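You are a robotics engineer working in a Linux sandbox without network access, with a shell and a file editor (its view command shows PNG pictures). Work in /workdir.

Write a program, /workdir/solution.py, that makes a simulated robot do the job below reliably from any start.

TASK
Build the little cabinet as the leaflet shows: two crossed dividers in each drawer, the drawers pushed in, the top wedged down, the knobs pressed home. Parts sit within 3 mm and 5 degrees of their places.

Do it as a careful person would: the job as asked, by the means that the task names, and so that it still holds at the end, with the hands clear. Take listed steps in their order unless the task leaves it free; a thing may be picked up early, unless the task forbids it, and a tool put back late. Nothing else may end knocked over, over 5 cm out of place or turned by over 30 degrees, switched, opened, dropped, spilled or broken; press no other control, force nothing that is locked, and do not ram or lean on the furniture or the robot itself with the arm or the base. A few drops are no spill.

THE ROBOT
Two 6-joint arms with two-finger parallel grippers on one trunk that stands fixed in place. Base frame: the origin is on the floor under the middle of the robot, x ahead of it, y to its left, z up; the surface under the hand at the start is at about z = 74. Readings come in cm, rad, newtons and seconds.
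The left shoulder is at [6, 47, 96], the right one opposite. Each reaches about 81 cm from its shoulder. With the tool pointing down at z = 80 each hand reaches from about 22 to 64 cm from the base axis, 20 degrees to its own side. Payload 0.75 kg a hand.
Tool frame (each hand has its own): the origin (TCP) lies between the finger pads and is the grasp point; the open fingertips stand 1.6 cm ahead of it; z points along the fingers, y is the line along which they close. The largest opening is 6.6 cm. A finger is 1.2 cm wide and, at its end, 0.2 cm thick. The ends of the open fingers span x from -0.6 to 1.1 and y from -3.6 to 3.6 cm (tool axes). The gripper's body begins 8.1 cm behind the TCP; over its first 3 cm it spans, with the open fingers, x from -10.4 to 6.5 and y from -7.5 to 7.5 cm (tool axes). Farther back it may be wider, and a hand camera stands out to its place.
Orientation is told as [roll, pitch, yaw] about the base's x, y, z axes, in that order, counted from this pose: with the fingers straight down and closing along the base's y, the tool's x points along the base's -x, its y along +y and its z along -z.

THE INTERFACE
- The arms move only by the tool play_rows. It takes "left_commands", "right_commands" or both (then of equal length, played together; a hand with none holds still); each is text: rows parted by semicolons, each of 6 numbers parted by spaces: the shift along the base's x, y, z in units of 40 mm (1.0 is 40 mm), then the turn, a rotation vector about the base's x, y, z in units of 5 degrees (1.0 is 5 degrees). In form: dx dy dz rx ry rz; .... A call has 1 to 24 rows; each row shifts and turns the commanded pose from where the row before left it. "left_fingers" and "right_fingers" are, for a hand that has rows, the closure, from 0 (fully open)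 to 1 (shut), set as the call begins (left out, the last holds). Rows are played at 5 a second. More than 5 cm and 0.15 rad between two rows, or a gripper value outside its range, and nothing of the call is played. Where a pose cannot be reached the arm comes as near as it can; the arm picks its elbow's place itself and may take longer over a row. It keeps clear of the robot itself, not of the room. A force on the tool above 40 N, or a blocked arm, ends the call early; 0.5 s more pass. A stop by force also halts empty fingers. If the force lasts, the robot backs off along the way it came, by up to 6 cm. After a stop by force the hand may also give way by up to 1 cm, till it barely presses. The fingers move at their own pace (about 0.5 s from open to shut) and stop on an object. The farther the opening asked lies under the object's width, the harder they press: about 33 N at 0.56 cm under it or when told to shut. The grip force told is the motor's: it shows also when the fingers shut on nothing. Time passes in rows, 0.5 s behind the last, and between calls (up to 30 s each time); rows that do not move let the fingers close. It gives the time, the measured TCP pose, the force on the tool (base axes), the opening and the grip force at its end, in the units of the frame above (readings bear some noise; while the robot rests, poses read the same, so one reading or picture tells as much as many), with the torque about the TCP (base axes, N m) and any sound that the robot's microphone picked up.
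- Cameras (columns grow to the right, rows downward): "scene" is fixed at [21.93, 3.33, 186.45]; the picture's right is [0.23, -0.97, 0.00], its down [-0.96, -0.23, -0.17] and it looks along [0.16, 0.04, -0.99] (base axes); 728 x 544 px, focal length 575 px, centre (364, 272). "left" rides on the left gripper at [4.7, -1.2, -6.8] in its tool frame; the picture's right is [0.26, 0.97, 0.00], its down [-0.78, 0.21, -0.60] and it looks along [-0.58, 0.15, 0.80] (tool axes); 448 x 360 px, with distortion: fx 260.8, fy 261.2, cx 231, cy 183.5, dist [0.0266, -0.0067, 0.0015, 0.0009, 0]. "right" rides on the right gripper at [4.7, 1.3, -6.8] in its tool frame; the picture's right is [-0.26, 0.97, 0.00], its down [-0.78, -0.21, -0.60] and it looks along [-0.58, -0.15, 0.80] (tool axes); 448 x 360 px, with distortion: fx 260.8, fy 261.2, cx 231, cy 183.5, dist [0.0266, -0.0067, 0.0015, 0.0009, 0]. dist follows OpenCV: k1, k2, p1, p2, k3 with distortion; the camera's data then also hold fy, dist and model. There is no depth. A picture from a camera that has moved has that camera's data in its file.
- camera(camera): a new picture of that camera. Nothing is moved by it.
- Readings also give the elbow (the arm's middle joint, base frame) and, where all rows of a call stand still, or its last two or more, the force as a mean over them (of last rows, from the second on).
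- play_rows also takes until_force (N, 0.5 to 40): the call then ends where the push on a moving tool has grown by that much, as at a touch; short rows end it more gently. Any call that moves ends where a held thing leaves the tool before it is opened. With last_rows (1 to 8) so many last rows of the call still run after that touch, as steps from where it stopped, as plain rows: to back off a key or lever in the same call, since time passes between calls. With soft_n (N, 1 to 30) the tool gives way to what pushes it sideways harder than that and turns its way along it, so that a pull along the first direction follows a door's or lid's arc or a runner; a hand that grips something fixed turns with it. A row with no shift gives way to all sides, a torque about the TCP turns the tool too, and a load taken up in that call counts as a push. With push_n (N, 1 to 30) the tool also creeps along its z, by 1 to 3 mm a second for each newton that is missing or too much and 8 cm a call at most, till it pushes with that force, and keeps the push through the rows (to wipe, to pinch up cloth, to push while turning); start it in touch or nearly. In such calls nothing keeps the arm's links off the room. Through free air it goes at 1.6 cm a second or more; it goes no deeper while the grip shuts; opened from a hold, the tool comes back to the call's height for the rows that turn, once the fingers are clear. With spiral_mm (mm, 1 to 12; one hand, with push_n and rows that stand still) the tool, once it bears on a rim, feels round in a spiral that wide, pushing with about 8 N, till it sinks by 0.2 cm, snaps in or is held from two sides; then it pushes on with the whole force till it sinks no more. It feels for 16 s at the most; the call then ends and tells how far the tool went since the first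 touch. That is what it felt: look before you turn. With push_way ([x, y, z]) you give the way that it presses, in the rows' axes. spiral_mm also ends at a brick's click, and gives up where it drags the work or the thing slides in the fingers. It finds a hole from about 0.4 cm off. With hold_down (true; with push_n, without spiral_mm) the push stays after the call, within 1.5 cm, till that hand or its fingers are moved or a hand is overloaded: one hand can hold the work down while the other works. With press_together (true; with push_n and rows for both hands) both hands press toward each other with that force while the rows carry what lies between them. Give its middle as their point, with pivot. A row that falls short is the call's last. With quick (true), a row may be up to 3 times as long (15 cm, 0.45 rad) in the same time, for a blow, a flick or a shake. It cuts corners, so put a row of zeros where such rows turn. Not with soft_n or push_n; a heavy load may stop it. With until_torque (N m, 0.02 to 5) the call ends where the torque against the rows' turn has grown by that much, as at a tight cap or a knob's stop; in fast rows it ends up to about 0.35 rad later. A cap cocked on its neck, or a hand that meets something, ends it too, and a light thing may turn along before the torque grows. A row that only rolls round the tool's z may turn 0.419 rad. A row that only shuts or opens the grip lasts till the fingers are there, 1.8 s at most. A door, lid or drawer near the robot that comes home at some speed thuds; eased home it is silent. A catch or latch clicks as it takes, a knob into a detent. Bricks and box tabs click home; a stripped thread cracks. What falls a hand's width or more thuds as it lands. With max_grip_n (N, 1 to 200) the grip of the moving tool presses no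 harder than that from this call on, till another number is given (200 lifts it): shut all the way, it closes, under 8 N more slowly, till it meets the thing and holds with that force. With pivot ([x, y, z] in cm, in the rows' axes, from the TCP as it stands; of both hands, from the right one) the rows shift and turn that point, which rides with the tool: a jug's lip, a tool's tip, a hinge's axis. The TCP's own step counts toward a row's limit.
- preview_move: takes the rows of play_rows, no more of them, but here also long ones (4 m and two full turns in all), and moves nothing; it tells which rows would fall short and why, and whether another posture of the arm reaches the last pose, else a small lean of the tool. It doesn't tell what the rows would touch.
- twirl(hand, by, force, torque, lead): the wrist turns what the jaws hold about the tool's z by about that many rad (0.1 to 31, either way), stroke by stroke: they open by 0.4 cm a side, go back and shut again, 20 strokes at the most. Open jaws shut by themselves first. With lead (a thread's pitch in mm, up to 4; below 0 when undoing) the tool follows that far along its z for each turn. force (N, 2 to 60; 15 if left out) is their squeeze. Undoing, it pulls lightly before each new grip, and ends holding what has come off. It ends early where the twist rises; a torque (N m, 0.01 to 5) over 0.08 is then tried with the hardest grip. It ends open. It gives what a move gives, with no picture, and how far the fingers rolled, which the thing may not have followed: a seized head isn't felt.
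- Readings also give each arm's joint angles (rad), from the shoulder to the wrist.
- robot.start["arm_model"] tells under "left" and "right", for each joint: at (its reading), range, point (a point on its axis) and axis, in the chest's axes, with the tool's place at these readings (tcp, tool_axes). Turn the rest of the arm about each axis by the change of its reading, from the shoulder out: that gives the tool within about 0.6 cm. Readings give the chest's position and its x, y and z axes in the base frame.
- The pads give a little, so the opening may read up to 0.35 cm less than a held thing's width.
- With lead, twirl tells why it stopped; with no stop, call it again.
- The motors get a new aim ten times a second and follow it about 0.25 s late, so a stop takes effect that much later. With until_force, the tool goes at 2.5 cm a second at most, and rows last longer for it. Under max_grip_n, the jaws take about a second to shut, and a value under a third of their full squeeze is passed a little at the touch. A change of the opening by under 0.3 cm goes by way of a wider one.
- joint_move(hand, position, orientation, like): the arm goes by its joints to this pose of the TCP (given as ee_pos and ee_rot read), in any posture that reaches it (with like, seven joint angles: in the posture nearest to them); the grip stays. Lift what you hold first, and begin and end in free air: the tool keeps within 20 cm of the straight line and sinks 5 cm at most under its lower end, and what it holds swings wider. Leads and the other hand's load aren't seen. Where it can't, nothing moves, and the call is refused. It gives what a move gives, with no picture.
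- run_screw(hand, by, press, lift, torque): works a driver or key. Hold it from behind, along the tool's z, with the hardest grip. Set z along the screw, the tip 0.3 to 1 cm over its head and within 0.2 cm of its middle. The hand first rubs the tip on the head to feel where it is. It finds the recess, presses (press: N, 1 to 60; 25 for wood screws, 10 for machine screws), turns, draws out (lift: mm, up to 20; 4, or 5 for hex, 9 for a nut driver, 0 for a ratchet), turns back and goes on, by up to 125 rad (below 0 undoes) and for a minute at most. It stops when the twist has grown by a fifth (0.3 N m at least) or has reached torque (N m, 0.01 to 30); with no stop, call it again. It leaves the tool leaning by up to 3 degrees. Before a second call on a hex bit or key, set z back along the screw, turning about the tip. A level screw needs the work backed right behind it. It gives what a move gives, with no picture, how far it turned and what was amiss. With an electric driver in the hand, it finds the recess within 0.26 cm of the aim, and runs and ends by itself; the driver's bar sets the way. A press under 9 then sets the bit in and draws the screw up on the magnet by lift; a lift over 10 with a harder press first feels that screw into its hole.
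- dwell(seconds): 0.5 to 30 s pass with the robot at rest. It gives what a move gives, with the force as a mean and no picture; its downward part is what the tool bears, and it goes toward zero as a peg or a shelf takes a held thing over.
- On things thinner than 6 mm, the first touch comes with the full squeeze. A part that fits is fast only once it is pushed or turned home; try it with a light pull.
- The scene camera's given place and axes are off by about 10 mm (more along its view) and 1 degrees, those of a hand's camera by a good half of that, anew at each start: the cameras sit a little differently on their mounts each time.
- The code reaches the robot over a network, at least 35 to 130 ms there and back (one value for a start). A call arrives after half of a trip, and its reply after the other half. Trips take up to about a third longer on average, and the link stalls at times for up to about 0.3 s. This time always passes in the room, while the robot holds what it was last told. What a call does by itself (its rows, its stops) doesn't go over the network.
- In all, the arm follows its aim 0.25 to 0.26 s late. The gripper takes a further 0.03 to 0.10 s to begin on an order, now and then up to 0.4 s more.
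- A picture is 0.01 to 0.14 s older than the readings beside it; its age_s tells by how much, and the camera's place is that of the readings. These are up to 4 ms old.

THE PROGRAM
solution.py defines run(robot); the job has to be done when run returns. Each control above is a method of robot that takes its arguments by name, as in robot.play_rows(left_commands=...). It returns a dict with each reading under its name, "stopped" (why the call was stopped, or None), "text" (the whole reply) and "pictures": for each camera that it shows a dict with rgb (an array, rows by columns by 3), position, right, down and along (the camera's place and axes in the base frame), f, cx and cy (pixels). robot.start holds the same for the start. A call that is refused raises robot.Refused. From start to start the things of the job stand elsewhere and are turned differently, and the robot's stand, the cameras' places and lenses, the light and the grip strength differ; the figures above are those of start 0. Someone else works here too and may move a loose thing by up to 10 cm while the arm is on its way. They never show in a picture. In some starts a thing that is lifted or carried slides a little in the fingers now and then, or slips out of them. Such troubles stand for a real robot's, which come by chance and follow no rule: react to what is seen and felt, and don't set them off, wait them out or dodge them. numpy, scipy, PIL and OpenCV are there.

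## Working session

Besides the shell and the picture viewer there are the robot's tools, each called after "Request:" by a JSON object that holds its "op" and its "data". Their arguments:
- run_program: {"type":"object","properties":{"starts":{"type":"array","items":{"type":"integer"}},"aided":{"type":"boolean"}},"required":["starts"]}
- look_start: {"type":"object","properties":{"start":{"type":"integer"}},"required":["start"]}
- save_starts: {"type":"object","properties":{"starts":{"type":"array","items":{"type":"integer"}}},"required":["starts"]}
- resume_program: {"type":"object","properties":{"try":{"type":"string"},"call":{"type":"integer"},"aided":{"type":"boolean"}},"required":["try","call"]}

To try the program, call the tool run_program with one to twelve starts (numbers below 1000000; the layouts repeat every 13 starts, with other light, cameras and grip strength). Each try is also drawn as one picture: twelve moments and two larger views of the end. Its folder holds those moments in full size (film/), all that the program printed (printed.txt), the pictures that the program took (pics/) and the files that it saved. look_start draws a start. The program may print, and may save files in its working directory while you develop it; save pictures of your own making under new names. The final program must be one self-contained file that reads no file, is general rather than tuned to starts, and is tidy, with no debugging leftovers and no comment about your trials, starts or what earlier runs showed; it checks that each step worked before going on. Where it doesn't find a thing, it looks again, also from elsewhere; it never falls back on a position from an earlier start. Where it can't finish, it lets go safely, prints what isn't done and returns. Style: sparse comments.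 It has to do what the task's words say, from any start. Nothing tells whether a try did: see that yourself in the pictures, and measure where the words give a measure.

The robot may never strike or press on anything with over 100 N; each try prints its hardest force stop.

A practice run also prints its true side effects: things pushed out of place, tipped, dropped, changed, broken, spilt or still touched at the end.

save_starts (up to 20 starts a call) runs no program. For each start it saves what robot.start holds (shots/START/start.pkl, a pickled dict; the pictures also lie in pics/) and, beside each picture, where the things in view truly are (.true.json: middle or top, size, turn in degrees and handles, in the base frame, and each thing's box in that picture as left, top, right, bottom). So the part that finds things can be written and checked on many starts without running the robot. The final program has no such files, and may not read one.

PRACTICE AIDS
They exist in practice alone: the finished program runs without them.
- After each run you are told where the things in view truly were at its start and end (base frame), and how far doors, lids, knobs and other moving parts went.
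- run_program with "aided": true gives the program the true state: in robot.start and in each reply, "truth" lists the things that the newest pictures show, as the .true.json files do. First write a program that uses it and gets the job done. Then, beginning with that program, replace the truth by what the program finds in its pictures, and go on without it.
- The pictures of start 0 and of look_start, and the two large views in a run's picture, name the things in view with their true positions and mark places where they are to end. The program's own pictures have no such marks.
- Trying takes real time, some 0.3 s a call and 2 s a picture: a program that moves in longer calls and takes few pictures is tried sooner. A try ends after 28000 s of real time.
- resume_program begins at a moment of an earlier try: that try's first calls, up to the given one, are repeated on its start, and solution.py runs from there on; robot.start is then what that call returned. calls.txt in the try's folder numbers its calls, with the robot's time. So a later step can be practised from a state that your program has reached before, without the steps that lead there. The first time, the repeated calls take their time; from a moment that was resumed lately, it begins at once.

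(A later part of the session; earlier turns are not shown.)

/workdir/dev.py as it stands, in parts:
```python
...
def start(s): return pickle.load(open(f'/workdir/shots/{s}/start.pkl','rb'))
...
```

```bash
cd /workdir && cat src/i_survey.py && cat x_dev.py x3.py x4.py && cat ed.py mk.sh
```

```text
NAMES = {FOOT: "foot", TOP: "top", DRAWER: "drawer", SIDES[1]: "left side", SIDES[-1]: "right side", BACK: "back",
         LONG_DIVIDER: "long divider", SHORT_DIVIDER: "short divider", WEDGE: "wedge", KNOB: "knob",
         PANEL_RACK: "panel rack", DIVIDER_RACK: "divider rack", KNOB_BLOCK: "block"}
QUARTER = math.pi / 2
# The ways in which the small parts lie, the usual one first.
RESTS = {WEDGE: [resting(WEDGE, turn) for turn in (np.zeros(3), EX * QUARTER, -EX * QUARTER,
                                                   rotvec(rot(EY * 0.098) @ rot(EX * math.pi)))],
         KNOB: [resting(KNOB, EY * turn) for turn in (QUARTER, 0.385, -QUARTER)]}


def part(shape, local=None, parent=None):
    return Frame(resting(shape) if local is None else local, parent, shape, NAMES[shape])


def panel_rack():
    rack = part(PANEL_RACK)
    return [rack, part(SIDES[1], pose((0, 6, 2.2)), rack), part(SIDES[-1], pose((0, -1.02, 2.2)), rack),
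            part(BACK, moved(flat(0, -6.02, 0.55, -QUARTER), turn=0.037 * EX), rack)]


def divider_rack():
    rack = part(DIVIDER_RACK)
    return [rack] + [part((LONG_DIVIDER, SHORT_DIVIDER)[k % 2], pose((4.5 * k - 11.22, 0, 0.6)), rack) for k in range(6)]


def middle_of(thing):
    return apply(thing.T, thing.shape.middle)


def strain(qs):
    """How near the postures come to the joints' limits."""
    qs = np.reshape(qs, (-1, 6))
    return float(np.exp(-np.minimum(qs - JOINT_LOW, JOINT_HIGH - qs) / 0.12).sum(1).max())


class Survey(Bench):
    """Finds the parts and learns the errors of the cameras and the arms."""

    def all_of(self, *shapes):
        return [thing for thing in self.things if thing.shape in shapes]

    def the(self, shape):
        return self.all_of(shape)[0]

    def find_mounts(self):
        for arm in self.arms:
            view = View(self.robot.start["pictures"][arm.side], arm.camera)
            Fit([view], arm.fingers, arm.fingers, [arm.camera], spread((0.5, 0.5, 0.9), 0.007), 3).search(4, 4000)

    def spot(self, view, members, yaws, besides=(), count=4):
        """Puts an assembly where the scene picture shows it; tells how well it matches there."""
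        root, results = members[0], []
        root.local = rest = resting(root.shape)
        known = [thing for thing in self.things if thing not in members] + list(besides)
        for T in flat_places(view, members, np.array(yaws) * DEG, count, known):
            root.local = T @ rest
            fit = Fit([view], members, members + known, [root], lying(root.T, 0.6, 0.06), 3).refine((4, 3, 2))
            results.append((fit.score, fit.overall(), root.local))
        _, match, root.local = max(results, key=lambda result: result[0])
        return match

    def spot_plates(self, view):
        """The top and the foot have one outline, so both ways of telling them apart are tried."""
        results = []
        for shapes in ((TOP, FOOT), (FOOT, TOP)):
            first, second = plates = [part(shape) for shape in shapes]
            matches = [self.spot(view, [first], range(0, 180, 5)), self.spot(view, [second], range(0, 180, 5), [first])]
            results.append(list(zip(plates, matches)))
        return max(results, key=lambda result: sum(match for _, match in result))

    def find_large_parts(self, view):
        def keep(members, match):
            if match < 0.55:
                raise Trouble(f"the {members[0].name} is not to be seen")
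            self.add(members[0], lying(members[0].T, 6, 0.2, 0.02, 0.002))
            for member in members[1:]:
                self.add(member, spread(0.07, (0.015, 0.03 if member.shape is BACK else 0.01, 0.01)))
        self.things.clear()
        for members in ([part(DRAWER)] for _ in range(3)):
            keep(members, self.spot(view, members, range(0, 360, 5)))
        for plate, match in self.spot_plates(view):
            keep([plate], match)
        for members in (panel_rack(), divider_rack(), [part(KNOB_BLOCK)]):
            keep(members, self.spot(view, members, range(-20, 21, 5)))
        self.learn([view], near=True)

    def find_again(self, view, root):
        """Searches a scene picture for a large part that has been moved; tells whether it was found."""
        members, before = [root] + [thing for thing in self.things if thing.parent and thing.root is root], root.local
        if self.spot(view, members, yaw_of(before) / DEG + np.arange(-45, 46, 5)) < 0.6 or norm(root.place - before[:3, 3]) > 20:
            root.local = before
            return False
        self.belief.reset(root, lying(root.T, 0.3, 0.03, 0.02, 0.002))
        return True

    def astray(self, matches, limit):
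        """The large parts on the table that do not match the pictures."""
        return [thing for thing, share in matches.items() if share < limit and thing.parent is None and thing.shape not in RESTS]

    def check_scene(self):
        """Looks at the whole table and finds anew what has been moved; tells whether all was found."""
        view = self.view()
        found = [self.find_again(view, thing) for thing in self.astray(self.learn([view]), 0.4)]
        if any(found):
            self.learn([view], near=True)
        return all(found)

    def map_table(self, view):
        self.table, leaflet = table_and_leaflet(view, self.things)
        self.fixtures[1:] = [Frame(np.eye(4), None, leaflet)] if leaflet else []

    def candidates(self, view):
        """What may be a wedge or a knob in the view, the plainest first."""
        return [part(shape, flat(*place, 0, yaw or 0) @ RESTS[shape][0])
                for place, yaw in dark_spots(view, self.things, self.table) for shape in [KNOB if yaw is None else WEDGE]]

    def note_small_parts(self, view):
        self.spots = self.candidates(view)[:5 - len(self.all_of(WEDGE, KNOB))]

    def recognise(self, view, place):
        """The small part that a close view shows about a place, or None."""
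        fits = []
        for shape, rests in RESTS.items():
            for k, rest in enumerate(rests):
                for yaw in range(0, 360, 360 if shape is KNOB and k != 1 else 30):
                    thing = part(shape, flat(*place[:2], 0, yaw * DEG) @ rest)
                    fit = Fit([view], [thing], self.things + [thing], [thing], lying(thing.T, 0.6, 0.15), 2.5)
                    for twist in fit.guesses(1, 600):
                        fit.step_by(twist)
                        fits.append((fit.refine((4, 2)), 1.0 if k else 1.08))
        fits.sort(key=lambda entry: -entry[0].score * entry[1])
        fits = [(fit.search(2, 600), odds) for fit, odds in fits[:6]]
        if fits:
            best = max(fits, key=lambda entry: entry[0].score * entry[1])[0]
            if best.overall() > 0.55:
                return best.shown[0]
        return None

    def identify(self, spot):
        """Looks at a spot closely; gives the part that lies there, or None."""
        point = middle_of(spot)
        for arm in sorted(self.arms, key=lambda arm: norm(point - SHOULDER[arm.side])):
            across = spot.T[:3, 1] * (spot.shape is WEDGE)
            if arm.held is None and self.observe(arm, [spot], point, 15, lambda along: abs(along @ across) - 4 * abs(along[2] + 0.75)):
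                self.look(arm)
                thing = self.recognise(self.views[0], point)
                self.spots = [other for other in self.spots if norm(middle_of(other) - point) > 1]
                if thing:
                    self.add(thing, lying(thing.T, 0.3, 0.05, 0.02, 0.002))
                    self.learn(self.views, near=True)
                return thing
        return None

    def vantages(self, arm, point, distance):
        """Postures from which the hand's camera looks at the point, and the camera's pose at each."""
        for heading, lean, roll in itertools.product(range(0, 360, 30), (0, 22, 44, 66), (0, 60, 180, 300)):
            if lean or not roll:
                T = pose(R=tool_axes(heading * DEG, lean * DEG, roll * DEG))
                camera = T @ arm.camera.local
                T[:3, 3] = point - distance * camera[:3, 2] - camera[:3, 3]
                q = arm.solve(T) if camera[2, 2] < -0.15 else None
                if q is not None:
                    yield q, T @ arm.camera.local

    def observe(self, arm, subjects, point, distance=17.0, liking=lambda along: 0.0):
        """Brings a hand's camera to where it sees most of the subjects' edges near the point."""
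        near = [t for t in self.obstacles([arm.tool]) + self.other(arm).body
                if norm(middle_of(t) - point) < distance + t.shape.radius + 5]
        options = [(0.5 * strain(q) + 0.02 * rows_between(arm.q, q) - liking(camera[:3, 2]) + extra, q, camera[:3, 3])
                   for scale, extra in ((1, 0), (1.4, 0.5)) for q, camera in self.vantages(arm, point, scale * distance)]
        rated = []
        for cost, q, eye in sorted(options, key=lambda option: option[0]):
            if len(rated) < 14 and self.clearance(arm, [q], None if arm.held else OPEN, self.cargo(arm))[0] > 1.5:
                for subject in subjects:
                    points = apply(subject.T, subject.shape.samples(apply(inv(subject.T), eye), 0.04)[0])
                    points = points[np.linalg.norm(points - point, axis=1) < 0.55 * distance]
                    for thing in near:
                        points = points[~thing.shape.hides(apply(inv(thing.T), eye), apply(inv(thing.T), points))]
                    cost -= math.log(len(points) + 1) / len(subjects)
                rated.append((cost, q))
        for _, q in sorted(rated, key=lambda option: option[0])[:3]:
            path = self.route(arm, q, None if arm.held else OPEN)
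            if path:
                self.run_along(arm, path, None if arm.held else OPEN)
                return True
        return False

    def find_arm_errors(self):
        """Looks at the parts from several sides with each hand."""
        foot, top, rack, dividers = map(self.the, (FOOT, TOP, PANEL_RACK, DIVIDER_RACK))
        drawers = sorted(self.all_of(DRAWER), key=lambda drawer: drawer.place[0])
        tours = {self.right: ((top, 20, 60), (foot, 80, 45), (rack, -20, 45), (top, 120, 70), (rack, 40, 70)),
                 self.left: ((drawers[1], -20, 60), (foot, -80, 45), (dividers, 20, 45), (drawers[0], -120, 70),
                             (drawers[2], -40, 70))}
        for arm, tour in tours.items():
            good = 0
            for thing, heading, dip in tour:
                wanted = rot(EZ * heading * DEG) @ rot(EY * dip * DEG) @ EX
                if self.observe(arm, [thing], thing.place + EZ * (8 if thing is rack else 1), 27 if good < 2 else 22,
                                lambda along: 6 * along @ wanted):
                    good += self.look(arm).get(thing, 0) > 0.5
            self.park(arm)
            if good < 3:
                raise Trouble(f"the {arm.side} hand's camera does not find the parts")
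import pickle, os, sys, time, traceback, io, json
np.set_printoptions(precision=2, suppress=True, linewidth=200)
_G = globals()
def _names():
    N = {}
    for k, v in list(_G.items()):
        if isinstance(v, Shape) or (isinstance(v, type) and v.__module__ == Shape.__module__): N.setdefault(id(v), k)
    for k in ('SIDES', 'FINGERS'):
        for s in (1, -1): N[id(_G[k][s])] = f'{k}[{s}]'
    return N
def save_state(obj, f, robot=None):
    N = _names()
    class P(pickle.Pickler):
        def persistent_id(self, o):
            if o is robot and o is not None: return 'ROBOT'
            return N.get(id(o))
    with open(f, 'wb') as h: P(h, 4).dump(obj)
def load_state(f, robot=None):
    class U(pickle.Unpickler):
        def persistent_load(self, k): return robot if k == 'ROBOT' else eval(k, _G)
    j = U(open(f, 'rb')).load()
    for a in j.arms: a.__dict__.setdefault('trail', [])
    return j
def _vget(self):
    d = dict(self.__dict__); d.pop('image'); d['_maps'] = {}; return d
def _vset(self, d):
    self.__dict__.update(d)
    self.image = cv2.GaussianBlur(self.rgb.astype(np.float32), (0, 0), 0.7)
    self.image *= 110 / max(50.0, float(np.percentile(self.image, 65)))
View.__getstate__, View.__setstate__ = _vget, _vset
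def overlay(v, things, sc=1.4, step=4):
    im = cv2.resize(np.ascontiguousarray(v.rgb[:, :, ::-1]), None, fx=sc, fy=sc, interpolation=cv2.INTER_CUBIC)
    o = Outline(v, things, things, (), step)
    for p in (o.pixels + 0.5) * sc - 0.5: cv2.circle(im, (int(p[0] * 16), int(p[1] * 16)), 9, (255, 0, 0), -1, cv2.LINE_AA, 4)
    return im[::-1, ::-1].copy() if v.size[0] < 500 else im
def log(*a):
    with open('log.txt', 'a') as f: print(*a, file=f)
def start_number():
    try: return int(os.getcwd().split('start')[-1].split('/')[0].split('_')[0])
    except Exception: return None
_why = ['']
def _tinit(self, text): _why[0] = text; Exception.__init__(self, text)
Trouble.__init__ = _tinit
class Dev(Job):
    n = 0; looked = 0; calls = 0; t = 0.0; last = {}
    def take(self, reply):
        self.calls += 1; self.t = reply['time']; self.last = {k: v for k, v in reply.items() if k not in ('pictures', 'arm_model')}
        txt = reply.get('text', '')
        if reply.get('stopped') or any(w in txt.lower() for w in ('sound', 'click', 'thud', 'heard')):
            log('   !!', self.calls - 1, reply.get('stopped'), [l for l in txt.splitlines() if not l.startswith(('left_', 'right_', 'chest', 'time'))])
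        return super().take(reply)
    def view(self, arm=None):
        self.calls += 1
        robot = self.robot; dev = self
        class Spy:
            def camera(s, camera):
                r = robot.camera(camera=camera); dev.truth = r.get('truth') or []; return r
        self.robot = Spy()
        try: return super().view(arm)
        finally: self.robot = robot
    truth = []
    def true_of(self, x):
        key = x.name.split()[-1]; key = {'drawer': 'drawer box'}.get(key, key)
        c = [t for t in self.truth if t['name'].endswith(key) and norm(vec(*t['centre']) - middle_of(x)) < 3 and (x.shape not in (LONG_DIVIDER, SHORT_DIVIDER) or t['name'] == x.name)]
        return min(c, key=lambda t: norm(vec(*t['centre']) - middle_of(x))) if c else None
    def versus(self, x, ref):
        t, r = self.true_of(x), ref and self.true_of(ref)
        if not t: return ''
        off = vec(*t['centre']) - middle_of(x) - ((vec(*r['centre']) - middle_of(ref)) * (1, 1, 0) if r else 0)
        z = apply(x.T, x.shape.corners)[:, 2]
        return 'TRUE-bel mm %s%s z %s/%s tilt %s' % (np.round(10 * off @ x.T[:3, :3]).astype(int), '' if r else '*', t['foot_top_z'], np.round([z.min(), z.max()], 1), t.get('tilt'))
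    def say(self, *a): log('%5.0f c%-4d' % (self.t, self.calls - 1), *a)
    def learn(self, views, near=False):
        self.n += 1; t = time.process_time(); self.looked = self.calls
        keep = getattr(self, 'views', None); self.views = views
        save_state(self, f'k{self.n:03d}.pkl', self.robot)
        before = {x: x.T for x in self.things}
        m = super().learn(views, near)
        for k, v in enumerate(views):
            im = overlay(v, self.things); cv2.putText(im, f'{self.n} t={self.t:.0f}', (5, 18), 0, 0.5, (0, 255, 255), 1)
            cv2.imwrite(f'o{self.n:03d}{"abc"[k]}.jpg', im)
        who = ''.join('L' if v.frame is self.left.camera else 'R' if v.frame is self.right.camera else 'S' for v in views)
        self.say(f' look {self.n}{who} {time.process_time() - t:.1f}s', ' '.join('%s %.2f(%.1f)' % (x.name.replace(' ', '_')[:8], s, 10 * np.linalg.norm(
            apply(x.T, x.shape.corners) - apply(before[x], x.shape.corners), axis=1).max()) for x, s in m.items() if s < 0.5 or np.abs(x.T - before[x]).max() > 0.035))
        return m
    def force(self, arm): return np.array(self.last[arm.side + '_ft_force'])
    def lag(self, arm, seat):
        s, b = super().lag(arm, seat)
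        if getattr(self, 'lastlag', None) != (self.calls, self.n): self.say('   lag %.2f/%.1f' % (s, seat.depth), 'beside', np.round(10 * b, 1), 'deg', np.round(rotvec((inv(seat.T) @ arm.held.T)[:3, :3]) / DEG, 1), 'F', self.force(arm), self.versus(arm.held, seat.parent) if self.looked == self.calls else '')
        self.lastlag = (self.calls, self.n)
        return s, b
    def grasp(self, thing, plan):
        T = thing.T @ plan.like @ plan.grip.T
        self.say('GRASP', thing.name, plan.arm.side, 'cost %.2f lean %.0f short %.1f' % (plan.cost, math.acos(min(1, -T[2, 2])) / DEG, plan.short), 'tip', apply(plan.grip.T, FINGER_TIP), 'z', plan.grip.T[:3, 2], 'x', plan.grip.T[:3, 0])
        super().grasp(thing, plan)
        self.say('  closed gap', plan.arm.gap, 'grip', self.last[plan.arm.side + '_gripper_force'])
    def find_in_hand(self, arm):
        r = super().find_in_hand(arm)
        D = arm.held.local @ arm.plan.grip.T @ pose(FINGER_TIP)
        self.say('   in hand%s mm' % (' SLID' if r > 0.35 else ''), 10 * (D[:3, 3] - FINGER_TIP), 'deg', rotvec(D[:3, :3]) / DEG, 'gap', arm.gap, arm.held.name, self.versus(arm.held, None))
        return r
    def release(self, arm, *a):
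        if not self.holds(arm): self.say('SLIPPED OUT', arm.held.name, arm.gap)
        super().release(arm, *a)
    def recover(self, afresh):
        self.say('RECOVER', afresh, self.why, [a.gap for a in self.arms]); print('(%s)' % self.why, end=' ')
        self.nrec += 1
        if self.nrec > self.maxrec: raise RuntimeError('too many')
        super().recover(afresh)
    nrec = 0; maxrec = 4
    @property
    def why(self): return _why[0]
    def step(self, name, f, *a):
        t = self.t; self.say('=====', name)
        try:
            r = f(*a) if name == 'begin' else self.attempt(f, *a); print(name, '%.0f' % (self.t - t), end='; '); self.checkpoint(name); return True
        except Trouble as e:
            print(name, 'TROUBLE', e, end='; '); self.say('TROUBLE', e, [a.gap for a in self.arms]); return False
        except Exception:
            print(name, 'CRASH', traceback.format_exc()[-400:] if self.nrec <= self.maxrec else ''); log(traceback.format_exc()); return False
    def checkpoint(self, name):
        save_state(self, f'cp_{self.calls - 1:04d}_{name.replace(" ", "_")}.pkl', self.robot)
    def snap(self, arm, tag):
        v = self.view(arm); self.views = [v]; save_state(self, f's_{tag}.pkl', self.robot)
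        cv2.imwrite(f's_{tag}.jpg', overlay(v, self.things))
def dev_steps(j):
    if not hasattr(j, 'D'): j.D = sorted(j.all_of(DRAWER), key=lambda d: d.place[0])
    D = j.D
    S = [('foot', j.set_foot), ('sideL', lambda: j.set_side(1)), ('sideR', lambda: j.set_side(-1)), ('back', j.set_back)]
    S += [(f'div{k}{"ls"[i]}', lambda d=d, sh=sh: j.set_divider(d, sh)) for k, d in enumerate(D) for i, sh in enumerate((LONG_DIVIDER, SHORT_DIVIDER))]
    S += [(f'drawer{k}', lambda k=k: j.set_drawer(D[k], k)) for k in range(3)] + [('top', j.set_top)]
    S += [(f'wedge{k}', lambda k=k: j.set_wedge(k)) for k in (1, -1)] + [(f'knob{k}', lambda d=d: j.set_knob(d)) for k, d in enumerate(D)]
    return S
def run(robot):
    cfg = json.load(open('/workdir/cfg.json'))
    if cfg.get('resume'):
        j = load_state(cfg['resume'], robot); j.n = 500
    else:
        j = Dev(robot)
        if not j.step('begin', j.begin): return
    S = dev_steps(j); names = [n for n, _ in S]
    for name, f in S[names.index(cfg.get('first', 'foot')):names.index(cfg.get('last', 'knob2')) + 1]:
        if not j.step(name, f): return
def run(robot):
    cfg = json.load(open('/workdir/cfg.json'))
    j = load_state(cfg['resume'], robot); j.n = 500
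    if cfg.get('learn'):
        Job.learn(j, j.views); j.take(robot.start)
        for a in j.arms: a.aim = forward(a.side, a.command(a.q, 0))[0]
    exec(cfg['code'], dict(globals(), j=j, robot=robot))
def sub(p,*pairs):
    p=p if '.' in p else [f for f in __import__('glob').glob('/workdir/src/'+p+'_*.py')][0]
    s=open(p).read()
    for a,b in zip(pairs[::2],pairs[1::2]):
        assert s.count(a)==1,(p,a,s.count(a))
        s=s.replace(a,b)
    open(p,'w').write(s)
def cut(p,a,b,new):
    p=p if '.' in p else [f for f in __import__('glob').glob('/workdir/src/'+p+'_*.py')][0]
    s=open(p).read();i=s.index(a);k=s.index(b,i) if b else len(s)
    open(p,'w').write(s[:i]+new+s[k:])
#!/bin/bash
cd /workdir; python3 build.py $(cd src; ls *.py | sed 's/.py//') "$@"
```

```bash
cd /workdir && cat e1.py && cat mock.py && ls runs && ls runs/017_start2/*.pkl | grep cp_ && cat cfg.json
```

```text
def tr(j,*names): return [(t['name'][-4:],t['centre']) for t in j.truth if t['name'] in names and abs(t['centre'][1]-7)<11 and (t['centre'][2]<80 or 'wedge' in t['name'])]
def touch(j,arm,thing,seat,point):
    plan=j.plan_push(thing,seat,vec(*point),[arm])
    def at(d): return thing.T@pose(-d*seat.own_way)@plan.grip.T
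    j.travel(arm,arm.solve(at(1.5)),0);j.look(arm);j.slide(arm,at(0.5),0.5);j.settle(arm,at(0.5),0.12);j.slide(arm,at(-0.1),0.3)
    return at
def bear(j,arm,F):
    q=arm.q;j.play(arm,[arm.command(q,0,F*s) for s in (0.7,0.85,1,1,1)]);j.say(arm.side,F,'read',j.force(arm),'moved',apply(arm.tool.T,FINGER_TIP)-apply(arm.pose_at(q),FINGER_TIP))
def go(j):
    L,R,top,foot=j.left,j.right,j.the(TOP),j.the(FOOT)
    k=[t for t in j.all_of(KNOB) if t.parent][0];ks=knob_seat(j.D[0]);w=[t for t in j.all_of(WEDGE) if t.parent][0];ws=wedge_seat(foot,1)
    j.park(R)
    j.observe(L,[k],k.place,13,lambda a:-4*abs(a[0]));j.unsure(k,0.5,0.05);j.look(L);j.snap(L,'k1')
    for thing,seat,point,arm,other,spot in ((k,ks,(-1.85,0,0),R,L,(-3.5,3,1.2)),(w,ws,(-2.3,0,0.65),L,R,(-3.5,-3,1.2))):
        j.park(other)
        at=touch(j,arm,thing,seat,point)
        touch(j,other,top,Seat(top.local,top.parent),spot)
        for f in (0.5,1): bear(j,other,f*(-4*seat.way-23*EZ))
        for F in (5,10,14,18,24):
            if F<15: bear(j,arm,seat.way*F)
            else:
                r=j.take(robot.play_rows(**{arm.side+'_commands':';'.join(['0 0 0 0 0 0']*20)},push_n=F,push_way=seat.way.tolist()));j.say('push_n',F,j.force(arm),r['stopped'],[l for l in r['text'].splitlines() if not l.startswith(('left_','right_','chest','time'))][:3])
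            j.view(arm);t=tr(j,'drawer knob','cabinet foot','tusk wedge','drawer box');j.say('   ',t)
            if any(x[0]=='foot' and norm(vec(*x[1][:2])-(42.3,6.8))>0.5 for x in t): break
        j.place_joints(arm,forward(arm.side,arm.command(arm.joints(at(1.5)),0))[0]);j.slide(arm,at(3));j.rest(other);j.slide(other,moved(other.tool.T,3*EZ));j.park(other)
        if thing is k:
            j.park(R);j.observe(L,[k],k.place,13,lambda a:-4*abs(a[0]));j.unsure(k,0.5,0.05);j.look(L);j.snap(L,'k2')
    j.observe(L,[w],w.place,13,lambda a:4*a[0]);j.unsure(w,0.5,0.05);j.look(L);j.snap(L,'w2')
    j.park(L)
    T=pose((56,30,88),tool_axes(-10*DEG,55*DEG,math.pi));q=L.solve(T)
    j.travel(L,q,OPEN);j.snap(L,'leaf')
try: go(j)
except Exception: print(traceback.format_exc()[-600:])
exec(open('/workdir/dev.py').read())
KNOBS={0:[(50.6,-24),(36,-42.3),(40,13.2)],1:[(72.3,-22.4),(49,-30),(44,-42)],2:[(45,-23.5),(59.5,-33),(51.2,-41.8)],3:[(66.5,-10.5),(38.9,-38.7),(61,-31.8)],4:[(47.9,-33),(72,-30),(35,-37)],
 5:[(65,-19.7),(55.5,-22.6),(49.7,-24)],6:[(62,-38.2),(38,-40.7),(34,-48)],7:[(68.9,-32.7),(62.5,-41.5),(49,-48)],8:[(31.2,-51.8),(23.7,-3),(36.3,-46.8)],9:[(64.4,-28.6),(42.7,-33),(55,-40)],10:[(32.2,-40.2),(38,-43),(63,-15)],11:[(50,-24),(42,-33),(35,-34)],12:[(60,-24.8),(35,-32.2),(55,-35)]}
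WEDGES={9:[(32.7,-47.8,5),(46.4,-49.4,9)]}
class FakeRobot:
    def __init__(s,n): s.start=start(n)
class Mock(Job):
    verbose=True
    def __init__(s,n):
        s.n=n;s.t=0;s.calls=0;s.pics=0;s.worst=9;s.trace=[]
        super().__init__(FakeRobot(n))
    def place_joints(s,arm,T):
        arm.q=inverse(arm.side,T);arm.refresh();s.t+=2
    def follow(s,arm,qs,gap=None,force=(0,0,0)):
        s.t+=0.2*len(qs)+0.6;s.calls+=1
        if gap is not None:
            arm.gap=gap if gap>0 else s._w
        arm.q=np.array(qs[-1]);arm.refresh()
    def tell(s,what,thing,plan,T):
        if s.verbose: print('    %s %s %s cost %.2f lean %.0f short %.1f'%(what,thing.name,plan.arm.side,plan.cost,math.acos(min(1,-T[2,2]))/DEG,plan.short),'tip',apply(plan.grip.T,FINGER_TIP).round(1),'z',plan.grip.T[:3,2].round(1),'x',plan.grip.T[:3,0].round(1))
        s.trace.append((what+thing.name,plan.arm.side[0],plan.cost))
    def grasp(s,thing,plan):
        s._w=plan.grip.width;s.tell('',thing,plan,thing.T@plan.like@plan.grip.T)
        super().grasp(thing,plan);s._w=0
    def plan_push(s,thing,*a):
        plan=super().plan_push(thing,*a)
        if plan: s.tell('push',thing,plan,thing.T@plan.grip.T)
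        return plan
    def find_in_hand(s,arm): return 0
    def look(s,*arms):
        s.pics+=len(arms);s.views=[];return {t:1.0 for t in s.things}
    def setup(s):
        for arm in s.arms: s.place_joints(arm,PARKED[arm.side])
        n=s.n;W=[]
        for t in truth(n):
            x,y,z=t['centre'];a=(t['yaw']+90)*DEG;nm=t['name']
            M=None
            if nm=='cabinet foot': M=[part(FOOT)]
            if nm=='cabinet top': M=[part(TOP)]
            if nm=='drawer box': M=[part(DRAWER)]
            if nm=='tusk wedge': W.append((x,y,t['yaw']))
            if nm=='cabinet back':
                M=panel_rack();y+=6.2;a=0;s.add(part(KNOB_BLOCK,flat(x-15,y-16.5,74)),spread(0.1,0.01))
            if M:
                M[0].local=flat(x,y,0,a)@M[0].local
                for m in M: s.add(m,spread(0.1,0.01))
        for x,y,a in WEDGES.get(n,W): s.add(part(WEDGE,flat(x,y,74,(a+180)*DEG)),spread(0.1,0.01))
        for x,y in KNOBS[n]: s.add(part(KNOB,flat(x,y,0)@RESTS[KNOB][0]),spread(0.1,0.01))
        x,y,z=[t for t in truth(n) if t['name']=='long divider'][0]['centre']
        M=divider_rack();M[0].local=flat(x+11.22,y,74)
        for m in M: s.add(m,spread(0.1,0.01))
        R=s.the(PANEL_RACK).place;edge=R[0]-27.3
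        s.table=(FIELD[...,0]>edge)&(FIELD[...,1]>-45)&(FIELD[...,0]<75)
        s.fixtures.append(Frame(np.eye(4),None,Shape(pieces=[[(x+0.25*r,y+R[1]+13.5,74+r) for x,y in((R[0]+19,7),(R[0]+19,50),(90,7),(90,50)) for r in(0,30)]])))
    def steps(m):
        D=sorted(m.all_of(DRAWER),key=lambda d:d.place[0])
        steps=[('foot',m.set_foot),('sideL',lambda:m.set_side(1)),('sideR',lambda:m.set_side(-1)),('back',m.set_back)]
        steps+=[('div',lambda d=d,sh=sh:m.set_divider(d,sh)) for d in D for sh in(LONG_DIVIDER,SHORT_DIVIDER)]
        steps+=[('drawer',lambda k=k:m.set_drawer(D[k],k)) for k in range(3)]+[('top',m.set_top)]
        steps+=[('wedge',lambda k=k:m.set_wedge(k)) for k in (1,-1)]+[('knob',lambda d=d:m.set_knob(d)) for d in D]
        return steps
if __name__=='__main__':
  Mock.verbose='-q' not in sys.argv
  for n in [int(a) for a in sys.argv[1:] if a.isdigit()]:
    m=Mock(n);m.setup();t00=time.time()
    for name,f in m.steps():
        t=time.time();t0=m.t
        try: f()
        except Trouble as e: print('  !!',name,e);break
        if m.verbose: print('  ',name,'cpu %.1f sim %.0f'%(time.time()-t,m.t-t0))
    F=m.the(FOOT);print(n,'site',F.place[:2].round(0),round(yaw_of(F.T)/DEG),'sim %.0f cpu %.0f'%(m.t,time.time()-t00),' '.join('%s:%s%.1f'%(a.replace(' ','')[:5],b,c) for a,b,c in m.trace))
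002_start1
003_start0
004_start4
005_start4
006_start10
006_start2
006_start4
007_start15
007_start4
008_start0
008_start2
008_start4
009_start0
009_start2
009_start4
010_start0
010_start1
010_start2
010_start3
010_start4
010_start5
010_start6
011_start10
011_start11
011_start12
011_start7
011_start8
011_start9
012_start2
012_start4
013_start4
014_start4
015_start2
015_start4
015_start8
016_start2
017_start2
017_start8
018_start8
019_start2
020_start2
021_start2
022_start2
023_start2
024_start2
025_start2
026_start2
027_start2
028_start2
029_start2
runs/017_start2/cp_0029_begin.pkl
runs/017_start2/cp_0045_foot.pkl
runs/017_start2/cp_0074_sideL.pkl
runs/017_start2/cp_0095_sideR.pkl
runs/017_start2/cp_0133_back.pkl
runs/017_start2/cp_0157_div0l.pkl
runs/017_start2/cp_0182_div0s.pkl
runs/017_start2/cp_0205_div1l.pkl
runs/017_start2/cp_0229_div1s.pkl
runs/017_start2/cp_0252_div2l.pkl
runs/017_start2/cp_0275_div2s.pkl
runs/017_start2/cp_0310_drawer0.pkl
runs/017_start2/cp_0348_drawer1.pkl
runs/017_start2/cp_0379_drawer2.pkl
runs/017_start2/cp_0408_top.pkl
{"resume":"/workdir/runs/026_start2/cp_0566_knob0.pkl","code":"exec(open('/workdir/e1.py').read())"}
```

```bash
cd /workdir && cut -c1-330 runs/029_start2/log.txt | head -40; grep -h '!!' runs/*/log.txt | cut -c1-260 | sort | uniq | head -20; python3 -c "
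import pickle;s=pickle.load(open('shots/2/start.pkl','rb'));print([k for k in s]);print(s['text'][:300])"
```

```text
  896 c571   look 501L 0.4s drawer 0.32(0.1) block 0.50(0.0)
  914 c577   look 502R 0.1s right_si 0.29(0.1)
  925 c584   look 503L 0.2s 
  931 c589  left [ -2.     0.01 -11.49] read [ 4.6 -1.4 11.6] moved [-0.02  0.03 -0.02]
  933 c590  left [ -4.     0.03 -22.97] read [ 6.9 -3.1 22.8] moved [-0.14  0.05 -0.03]
  934 c591  right [ 5.   -0.03 -0.03] read [-6.7 -3.   0.4] moved [0.02 0.04 0.09]
  934 c592      [('foot', [42.3, 6.8, 75.1]), ('edge', [42.3, 14.4, 91.1]), (' box', [41.8, 6.9, 78.0]), ('knob', [36.1, 7.1, 78.2])]
  936 c593  right [10.   -0.07 -0.06] read [-10.   -3.1   0.8] moved [0.03 0.09 0.15]
  936 c594      [('foot', [42.3, 6.8, 75.1]), ('edge', [42.3, 14.4, 91.1]), (' box', [41.8, 6.9, 78.0]), ('knob', [36.1, 7.1, 78.3])]
  938 c595  right [14.   -0.1  -0.09] read [-14.   -0.9   0.5] moved [0.   0.06 0.11]
  938 c596      [('foot', [42.3, 6.8, 75.1]), ('edge', [42.3, 14.4, 91.1]), (' box', [41.9, 6.9, 78.0]), ('knob', [36.2, 7.1, 78.4])]
   !! 597 None ["right joints allow a turn about the tool's z of: [1.222, -4.712]", 'heard: snap']
  943 c597  push_n 18 [-19.6  -8.9   8.3] None ["right joints allow a turn about the tool's z of: [1.222, -4.712]", 'heard: snap']
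  943 c598      [('foot', [42.4, 6.8, 75.1]), ('edge', [42.4, 14.4, 91.1]), (' box', [41.9, 6.8, 78.0]), ('knob', [36.6, 6.8, 78.2])]
   !! 599 stopped in row 9 (right hand): the arm was blocked (hand on something outside); the commanded pose is now the measured one ["right joints allow a turn about the tool's z of: [1.222, -4.712]", 'stops so far: 1', 'stopped in row 9 (right hand): the arm was blocked (hand on something outside); the commanded pose is now th
  945 c599  push_n 24 [0.4 1.9 0.4] stopped in row 9 (right hand): the arm was blocked (hand on something outside); the commanded pose is now the measured one ["right joints allow a turn about the tool's z of: [1.222, -4.712]", 'stops so far: 1', 'stopped in row 9 (right hand): the arm was blocked (hand on something outside); th
  945 c600      [('foot', [42.4, 6.8, 75.1]), ('edge', [42.5, 14.3, 91.0]), (' box', [41.9, 6.9, 78.0]), ('knob', [36.6, 6.9, 78.2])]
  973 c610   look 504L 0.5s drawer 0.23(0.1) drawer 0.47(0.2) knob 0.31(0.1)
  983 c614   look 505L 0.1s wedge 0.37(0.3)
  998 c622   look 506R 0.2s drawer 0.00(0.0) top 0.00(0.0) foot 0.00(0.0) right_si 0.00(0.0) wedge 0.00(0.0) knob 0.00(0.0)
 1006 c628  right [  0.03   2.   -11.5 ] read [ 0.9  2.5 10.2] moved [-0.08  0.06 -0.12]
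 1007 c629  right [  0.06   4.   -23.  ] read [ 3.6  0.1 24.3] moved [-0.01  0.05 -0.02]
 1009 c630  left [-0.07 -5.   -0.  ] read [-3.   1.7 -0.6] moved [ 1.41 -0.75  3.59]
 1009 c631      [('foot', [42.4, 6.8, 75.1]), ('edge', [42.5, 14.4, 91.1]), (' box', [39.9, 6.9, 78.0]), ('knob', [34.5, 6.7, 78.1])]
 1011 c632  left [ -0.14 -10.    -0.01] read [-4.4  2.5  0.3] moved [ 0.71 -2.12  3.97]
 1011 c633      [('foot', [42.4, 6.8, 75.1]), ('edge', [42.5, 14.4, 91.0]), (' box', [39.9, 6.9, 78.0]), ('knob', [34.5, 6.7, 78.1])]
 1013 c634  left [ -0.2  -14.    -0.01] read [-1.5  1.8  0.4] moved [-0.04 -3.31  4.37]
 1013 c635      [('foot', [42.4, 6.8, 75.1]), ('edge', [42.5, 14.4, 91.0]), (' box', [39.9, 6.9, 78.0]), ('knob', [34.5, 6.7, 78.1])]
 1016 c636  push_n 18 [-2.9  2.1 -1. ] None ['left hand out of reach, approached as far as the arm can: row 13 (row 13: the arm is stretched; short by 0.0 cm and 0.0 rad)', "left joints allow a turn about the tool's z of: [0.175, -0.175]", 'stops so far: 1']
 1016 c637      [('foot', [42.4, 6.8, 75.1]), ('edge', [42.5, 14.4, 91.0]), (' box', [39.9, 6.9, 78.0]), ('knob', [34.5, 6.7, 78.1])]
 1017 c638  push_n 24 [-1.5  0.9  0.3] None ['left hand out of reach, approached as far as the arm can: row 1 (row 1: the arm is stretched; short by 0.0 cm and 0.0 rad)', "left joints allow a turn about the tool's z of: [0.349, 0.0]", 'stops so far: 1']
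 1017 c639      [('foot', [42.4, 6.8, 75.1]), ('edge', [42.5, 14.4, 91.0]), (' box', [39.9, 6.9, 78.0]), ('knob', [34.5, 6.7, 78.1])]
 1038 c647   look 507L 0.8s drawer 0.27(0.0) drawer 0.44(0.1) wedge 0.91(2.0) knob 0.28(0.1)
   !! 516 stopped in row 4 (left hand): the force on the tool passed its limit at 44 N (the readings are from after the stop); the commanded pose is now the measured one ["left joints allow a turn about the tool's z of: [1.396, -4.712]", 'stops so far: 1, the 
   !! 593 stopped in row 5 (right hand): the arm was blocked (hand on something outside); the commanded pose is now the measured one ["right joints allow a turn about the tool's z of: [1.222, -1.571]", 'stops so far: 1', 'stopped in row 5 (right hand): the arm
   !! 597 None ["right joints allow a turn about the tool's z of: [1.222, -4.712]", 'heard: snap']
   !! 599 stopped in row 9 (right hand): the arm was blocked (hand on something outside); the commanded pose is now the measured one ["right joints allow a turn about the tool's z of: [1.222, -4.712]", 'stops so far: 1', 'stopped in row 9 (right hand): the arm
['stopped', 'text', 'time', 'left_ee_pos', 'left_ee_rot', 'left_ft_force', 'left_ft_torque', 'left_finger_gap', 'left_gripper_force', 'left_joint angles', 'left_elbow', 'right_ee_pos', 'right_ee_rot', 'right_ft_force', 'right_ft_torque', 'right_finger_gap', 'right_gripper_force', 'right_joint angles', 'right_elbow', 'chest position', 'chest axes', 'pictures', 'arm_model']
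time: 0.0
left_ee_pos: [36.33, 20.68, 103.99]
left_ee_rot: [0.014, 0.016, -0.003]
left_ft_force: [-0.5, 0.4, 0.6]
left_ft_torque: [0.01, 0.03, 0.02]
left_finger_gap: 6.6
left_gripper_force: 0.0
left_joint angles: [0.714, 0.157, 0.0, 1.438, 0.0, 1.567, 0.71]
left_elbow: [13.94, 40.35, 124.59]
right_e
```

```bash
cd /workdir && for r in 021 026 027 028; do echo == $r; cut -c1-250 runs/${r}_start2/log.txt | tail -32; done
```

```text
== 021
  721 c469  GRASP knob right cost 1.58 lean 35 short 0.0 tip [-0.9   0.08 -0.3 ] z [ 0.82  0.15 -0.55] x [-0.57  0.21 -0.79]
  735 c472   look 504R 0.1s knob 0.93(1.0)
  736 c474   look 505R 0.0s 
  737 c476   look 506R 0.0s 
  744 c482    closed gap 2.05 grip 31.2
  746 c484   look 507R 0.1s 
  746 c484     in hand SLID mm [ 3.41  0.08 -7.19] deg [0.16 0.69 0.08] gap 2.05 knob TRUE-bel mm [-1  2  0]* z [76.0, 79.0]/[76.  78.8] tilt 1
  752 c488  GRASP knob right cost 1.58 lean 35 short 0.0 tip [-0.9   0.08 -0.3 ] z [ 0.82  0.15 -0.55] x [-0.57  0.21 -0.79]
  753 c490   look 508R 0.1s knob 0.94(0.5)
  759 c495    closed gap 2.05 grip 30.8
  761 c497   look 509R 0.1s 
  761 c497     in hand SLID mm [ 2.07 -0.04 -4.52] deg [0.03 0.3  0.04] gap 2.05 knob TRUE-bel mm [-2  1 -2]* z [76.4, 79.4]/[76.3 79.1] tilt 0
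  795 c503   look 510R 0.2s drawer 0.91(0.6) drawer 0.78(0.7) drawer 0.91(0.7) foot 0.71(0.6) left_sid 0.73(0.6) right_si 0.49(0.5) knob 0.94(0.5)
  795 c503     in hand SLID mm [ 2.06 -0.07 -4.49] deg [0.06 0.3  0.06] gap 2.05 knob TRUE-bel mm [ 2 -1  0]* z [76.6, 79.1]/[76.8 79. ] tilt 90
  797 c505   look 511R 0.1s right_si 0.44(0.1)
  803 c507   look 512L 0.1s 
  807 c513   look 513LR 0.5s knob 0.81(1.0)
  807 c513     lag 0.70/0.9 beside [0.  1.  0.1] deg [-0.2 -2.4 -0.6] F [-5.1 -7.9  3.4] TRUE-bel mm [-2  0  1] z [76.7, 79.4]/[76.9 79.1] tilt 94
  813 c520   look 514LR 0.5s knob 0.83(0.8)
  813 c520     lag 0.70/0.9 beside [ 0.   1.3 -0.1] deg [-0.2 -1.7 -0. ] F [-4.6 -7.2  3.8] TRUE-bel mm [-2 -1  1] z [76.7, 79.4]/[76.9 79.1] tilt 94
  819 c527   look 515LR 0.2s 
  819 c527     lag 0.72/0.9 beside [0.  1.3 0.2] deg [-0.1 -1.3 -0.1] F [-5.1 -8.7  4.8] TRUE-bel mm [-2 -1  0] z [76.8, 79.4]/[77.  79.2] tilt 93
  825 c534   look 516LR 0.5s 
  825 c534     lag 0.71/0.9 beside [0.  0.6 0. ] deg [-0.  -1.  -0.2] F [-3.7 -7.2  3.6] TRUE-bel mm [-2  1  0] z [76.8, 79.4]/[77.  79.2] tilt 93
  829 c539   look 517LR 0.6s 
  829 c539     lag 0.71/0.9 beside [0.  1.  0.2] deg [ 0.1 -0.4  0.3] F [-5.  -7.7  2.7] TRUE-bel mm [-2 -1  0] z [76.9, 79.4]/[77.  79.2] tilt 92
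  833 c544   look 518LR 0.6s 
  833 c544     lag 0.84/0.9 beside [ 0.   3.  -0.9] deg [ 0.1 -0.5  0.2] F [-2.6 -5.6  1.8] TRUE-bel mm [-2  0  0] z [76.8, 79.3]/[76.9 79.1] tilt 92
  838 c550   look 519LR 0.5s 
  838 c550     lag 0.70/0.9 beside [0.  1.2 0. ] deg [-0.1 -0.6  0.2] F [-4.6 -7.4  4.2] TRUE-bel mm [-2 -1  0] z [76.8, 79.4]/[77.  79.2] tilt 92
  844 c557   look 520LR 0.3s 
  844 c557     lag 0.71/0.9 beside [0.  1.  0.3] deg [-0.1 -1.6 -0.3] F [-3.8 -7.4  4.7] TRUE-bel mm [-2 -1  0] z [76.8, 79.4]/[77.  79.2] tilt 93
== 026
  855 c548  right F [-7.1  3.5 -2.5] dq [-61.  -7.   2. -10.  -1.   4.] tau [-4.89 -1.26 -0.34 -0.52  1.29  0.04]
  855 c549   look 505R 0.4s drawer 0.61(0.5) drawer 0.73(0.5) foot 0.83(0.5) left_sid 0.60(0.5) right_si 0.70(0.4)
  855 c549     lag 0.42/0.9 beside [0.  0.1 0.3] deg [-0.5 -0.7 -0.3] F [-7.1  3.5 -2.5] TRUE-bel mm [-2  0  0] z [77.0, 79.3]/[77.  79.2] tilt 92
  855 c549  F 13 [('foot', [42.3, 6.8, 75.1], 0), ('knob', [36.0, 6.9, 78.1], 92)]
  858 c550  right F [-10.7   1.2  -1.2] dq [-75.  -7.   3. -23.   2.   4.] tau [-6.2  -1.03 -0.86 -0.83  1.1   0.03]
  858 c551   look 506R 0.4s 
  858 c551     lag 0.36/0.9 beside [0.  0.  0.4] deg [-0.5 -0.6 -0.5] F [-10.7   1.2  -1.2] TRUE-bel mm [-2  0  1] z [77.0, 79.3]/[77.  79.2] tilt 92
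  858 c551  F 16 [('foot', [42.3, 6.8, 75.1], 0), ('knob', [36.0, 6.9, 78.2], 92)]
  860 c552  right F [-12.    1.8  -1. ] dq [-94.  -9.   3. -21.  -0.   4.] tau [-7.1  -0.9  -0.76 -0.89  1.33  0.05]
  860 c553   look 507R 0.3s 
  860 c553     lag 0.30/0.9 beside [0.  0.1 0.3] deg [-0.5 -0.4 -0.6] F [-12.    1.8  -1. ] TRUE-bel mm [-2  0  1] z [77.0, 79.3]/[77.  79.2] tilt 91
  860 c553  F 20 [('foot', [42.3, 6.8, 75.1], 0), ('knob', [36.1, 6.9, 78.2], 91)]
  862 c554  right F [-14.1   4.4  -4. ] dq [-111.   -6.   -4.  -25.    9.   -1.] tau [-8.96 -2.31 -1.08 -1.24  2.14 -0.03]
  862 c555   look 508R 0.5s 
  862 c555     lag 0.26/0.9 beside [ 0.  -0.2  0.6] deg [-0.2 -0.3 -0.6] F [-14.1   4.4  -4. ] TRUE-bel mm [-2  1  0] z [77.1, 79.3]/[77.1 79.3] tilt 91
  862 c555  F 24 [('foot', [42.3, 6.8, 75.1], 0), ('knob', [36.1, 6.9, 78.2], 91)]
  864 c557   look 509R 0.1s 
  864 c557     lag 0.26/0.9 beside [ 0.  -0.   0.5] deg [-0.1 -0.4 -0.6] F [-0.1  2.1  0.3] TRUE-bel mm [-2  0  0] z [77.0, 79.3]/[77.1 79.3] tilt 91
  866 c558  right F [ 1.1  1.8 -1.5] dq [12. -0.  3.  1. -6. -0.] tau [ 0.06 -0.56  0.11  0.05  0.33  0.02]
  866 c559   look 510R 0.1s 
  866 c559     lag 0.56/0.9 beside [0.  1.1 0.4] deg [-0.2 -0.4 -0.4] F [ 1.1  1.8 -1.5] TRUE-bel mm [ 1 -1  1] z [77.1, 79.3]/[77.  79.2] tilt 91
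  866 c559  pull [('foot', [42.3, 6.8, 75.1], 0), ('knob', [35.8, 7.0, 78.2], 91)]
  870 c563   look 511R 0.2s top 0.07(0.1) short_di 0.43(0.1)
  872 c566   look 512L 0.1s top 0.63(0.4)
  872 c567   look 513L 0.1s 
  879 c569   look 514L 0.1s wedge 0.21(0.1)
  879 c569   look 515L 0.2s wedge 0.79(1.0)
  886 c576   look 516L 0.2s left_sid 0.76(0.6) wedge 0.75(0.8)
  886 c576  wedge 3 [('foot', [42.3, 6.8, 75.1], 0), ('edge', [42.4, 14.2, 91.0], 0)] [-0.06  0.01  0.01]
  888 c578   look 517L 0.1s 
  896 c586   look 518L 0.2s 
  896 c586  wedge 5 [('foot', [42.3, 6.8, 75.1], 0), ('edge', [42.4, 14.2, 91.0], 0)] [-0.02  0.    0.  ]
== 027
== 028
  872 c567   look 501L 0.1s 
  885 c572   look 502R 0.1s right_si 0.26(0.1)
  896 c579   look 503L 0.2s 
  901 c583  left [ -2.     0.01 -11.49] read [ 5.5 -3.4 10.1] moved [-0.06  0.07 -0.03]
  902 c584  left [ -4.     0.02 -22.97] read [ 6.9 -2.2 23.8] moved [-0.13  0.1  -0.02]
  904 c585  right [ 4.   -0.02 -0.03] read [-5.1 -1.4 -0.6] moved [0.   0.02 0.08]
  904 c586      [('foot', [42.3, 6.8, 75.1]), ('edge', [42.3, 14.4, 91.1]), (' box', [41.8, 6.9, 78.0]), ('knob', [36.1, 7.1, 78.2])]
  906 c587  right [ 8.   -0.05 -0.05] read [-6.9  1.2 -0.1] moved [0.03 0.14 0.12]
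  906 c588      [('foot', [42.3, 6.8, 75.1]), ('edge', [42.3, 14.4, 91.1]), (' box', [41.8, 6.9, 78.0]), ('knob', [36.1, 7.1, 78.3])]
  908 c589  right [12.   -0.07 -0.08] read [-10.9   1.7  -0.7] moved [0.03 0.1  0.15]
  908 c590      [('foot', [42.3, 6.8, 75.1]), ('edge', [42.3, 14.4, 91.1]), (' box', [41.8, 6.9, 78.0]), ('knob', [36.1, 7.2, 78.4])]
  909 c591  right [16.  -0.1 -0.1] read [-14.5   2.7   1.1] moved [0.13 0.07 0.19]
  909 c592      [('foot', [42.3, 6.8, 75.1]), ('edge', [42.3, 14.4, 91.1]), (' box', [41.8, 6.9, 78.0]), ('knob', [36.2, 7.2, 78.5])]
   !! 593 stopped in row 5 (right hand): the arm was blocked (hand on something outside); the commanded pose is now the measured one ["right joints allow a turn about the tool's z of: [1.222, -1.571]", 'stops so far: 1', 'stopped in row 5 (right handcut: runs/027_start2/log.txt: No such file or directory
```

```bash
cd /workdir && cat show.py && python3 show.py runs/021_start2 3 504 506 507 508 509 510
```

```text
import sys,cv2,numpy as np,glob
d=sys.argv[1];cols=int(sys.argv[2]);ims=[]
for n in sys.argv[3:]:
    fs=sorted(glob.glob(f'{d}/o{int(n):03d}*.jpg')) if n.isdigit() else sorted(glob.glob(f'{d}/{n}'))
    for f in fs: ims.append(cv2.resize(cv2.imread(f),(627,504)))
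while len(ims)%cols: ims.append(ims[0]*0)
cv2.imwrite('/workdir/v/a.png',np.vstack([np.hstack(ims[i:i+cols]) for i in range(0,len(ims),cols)]))
```

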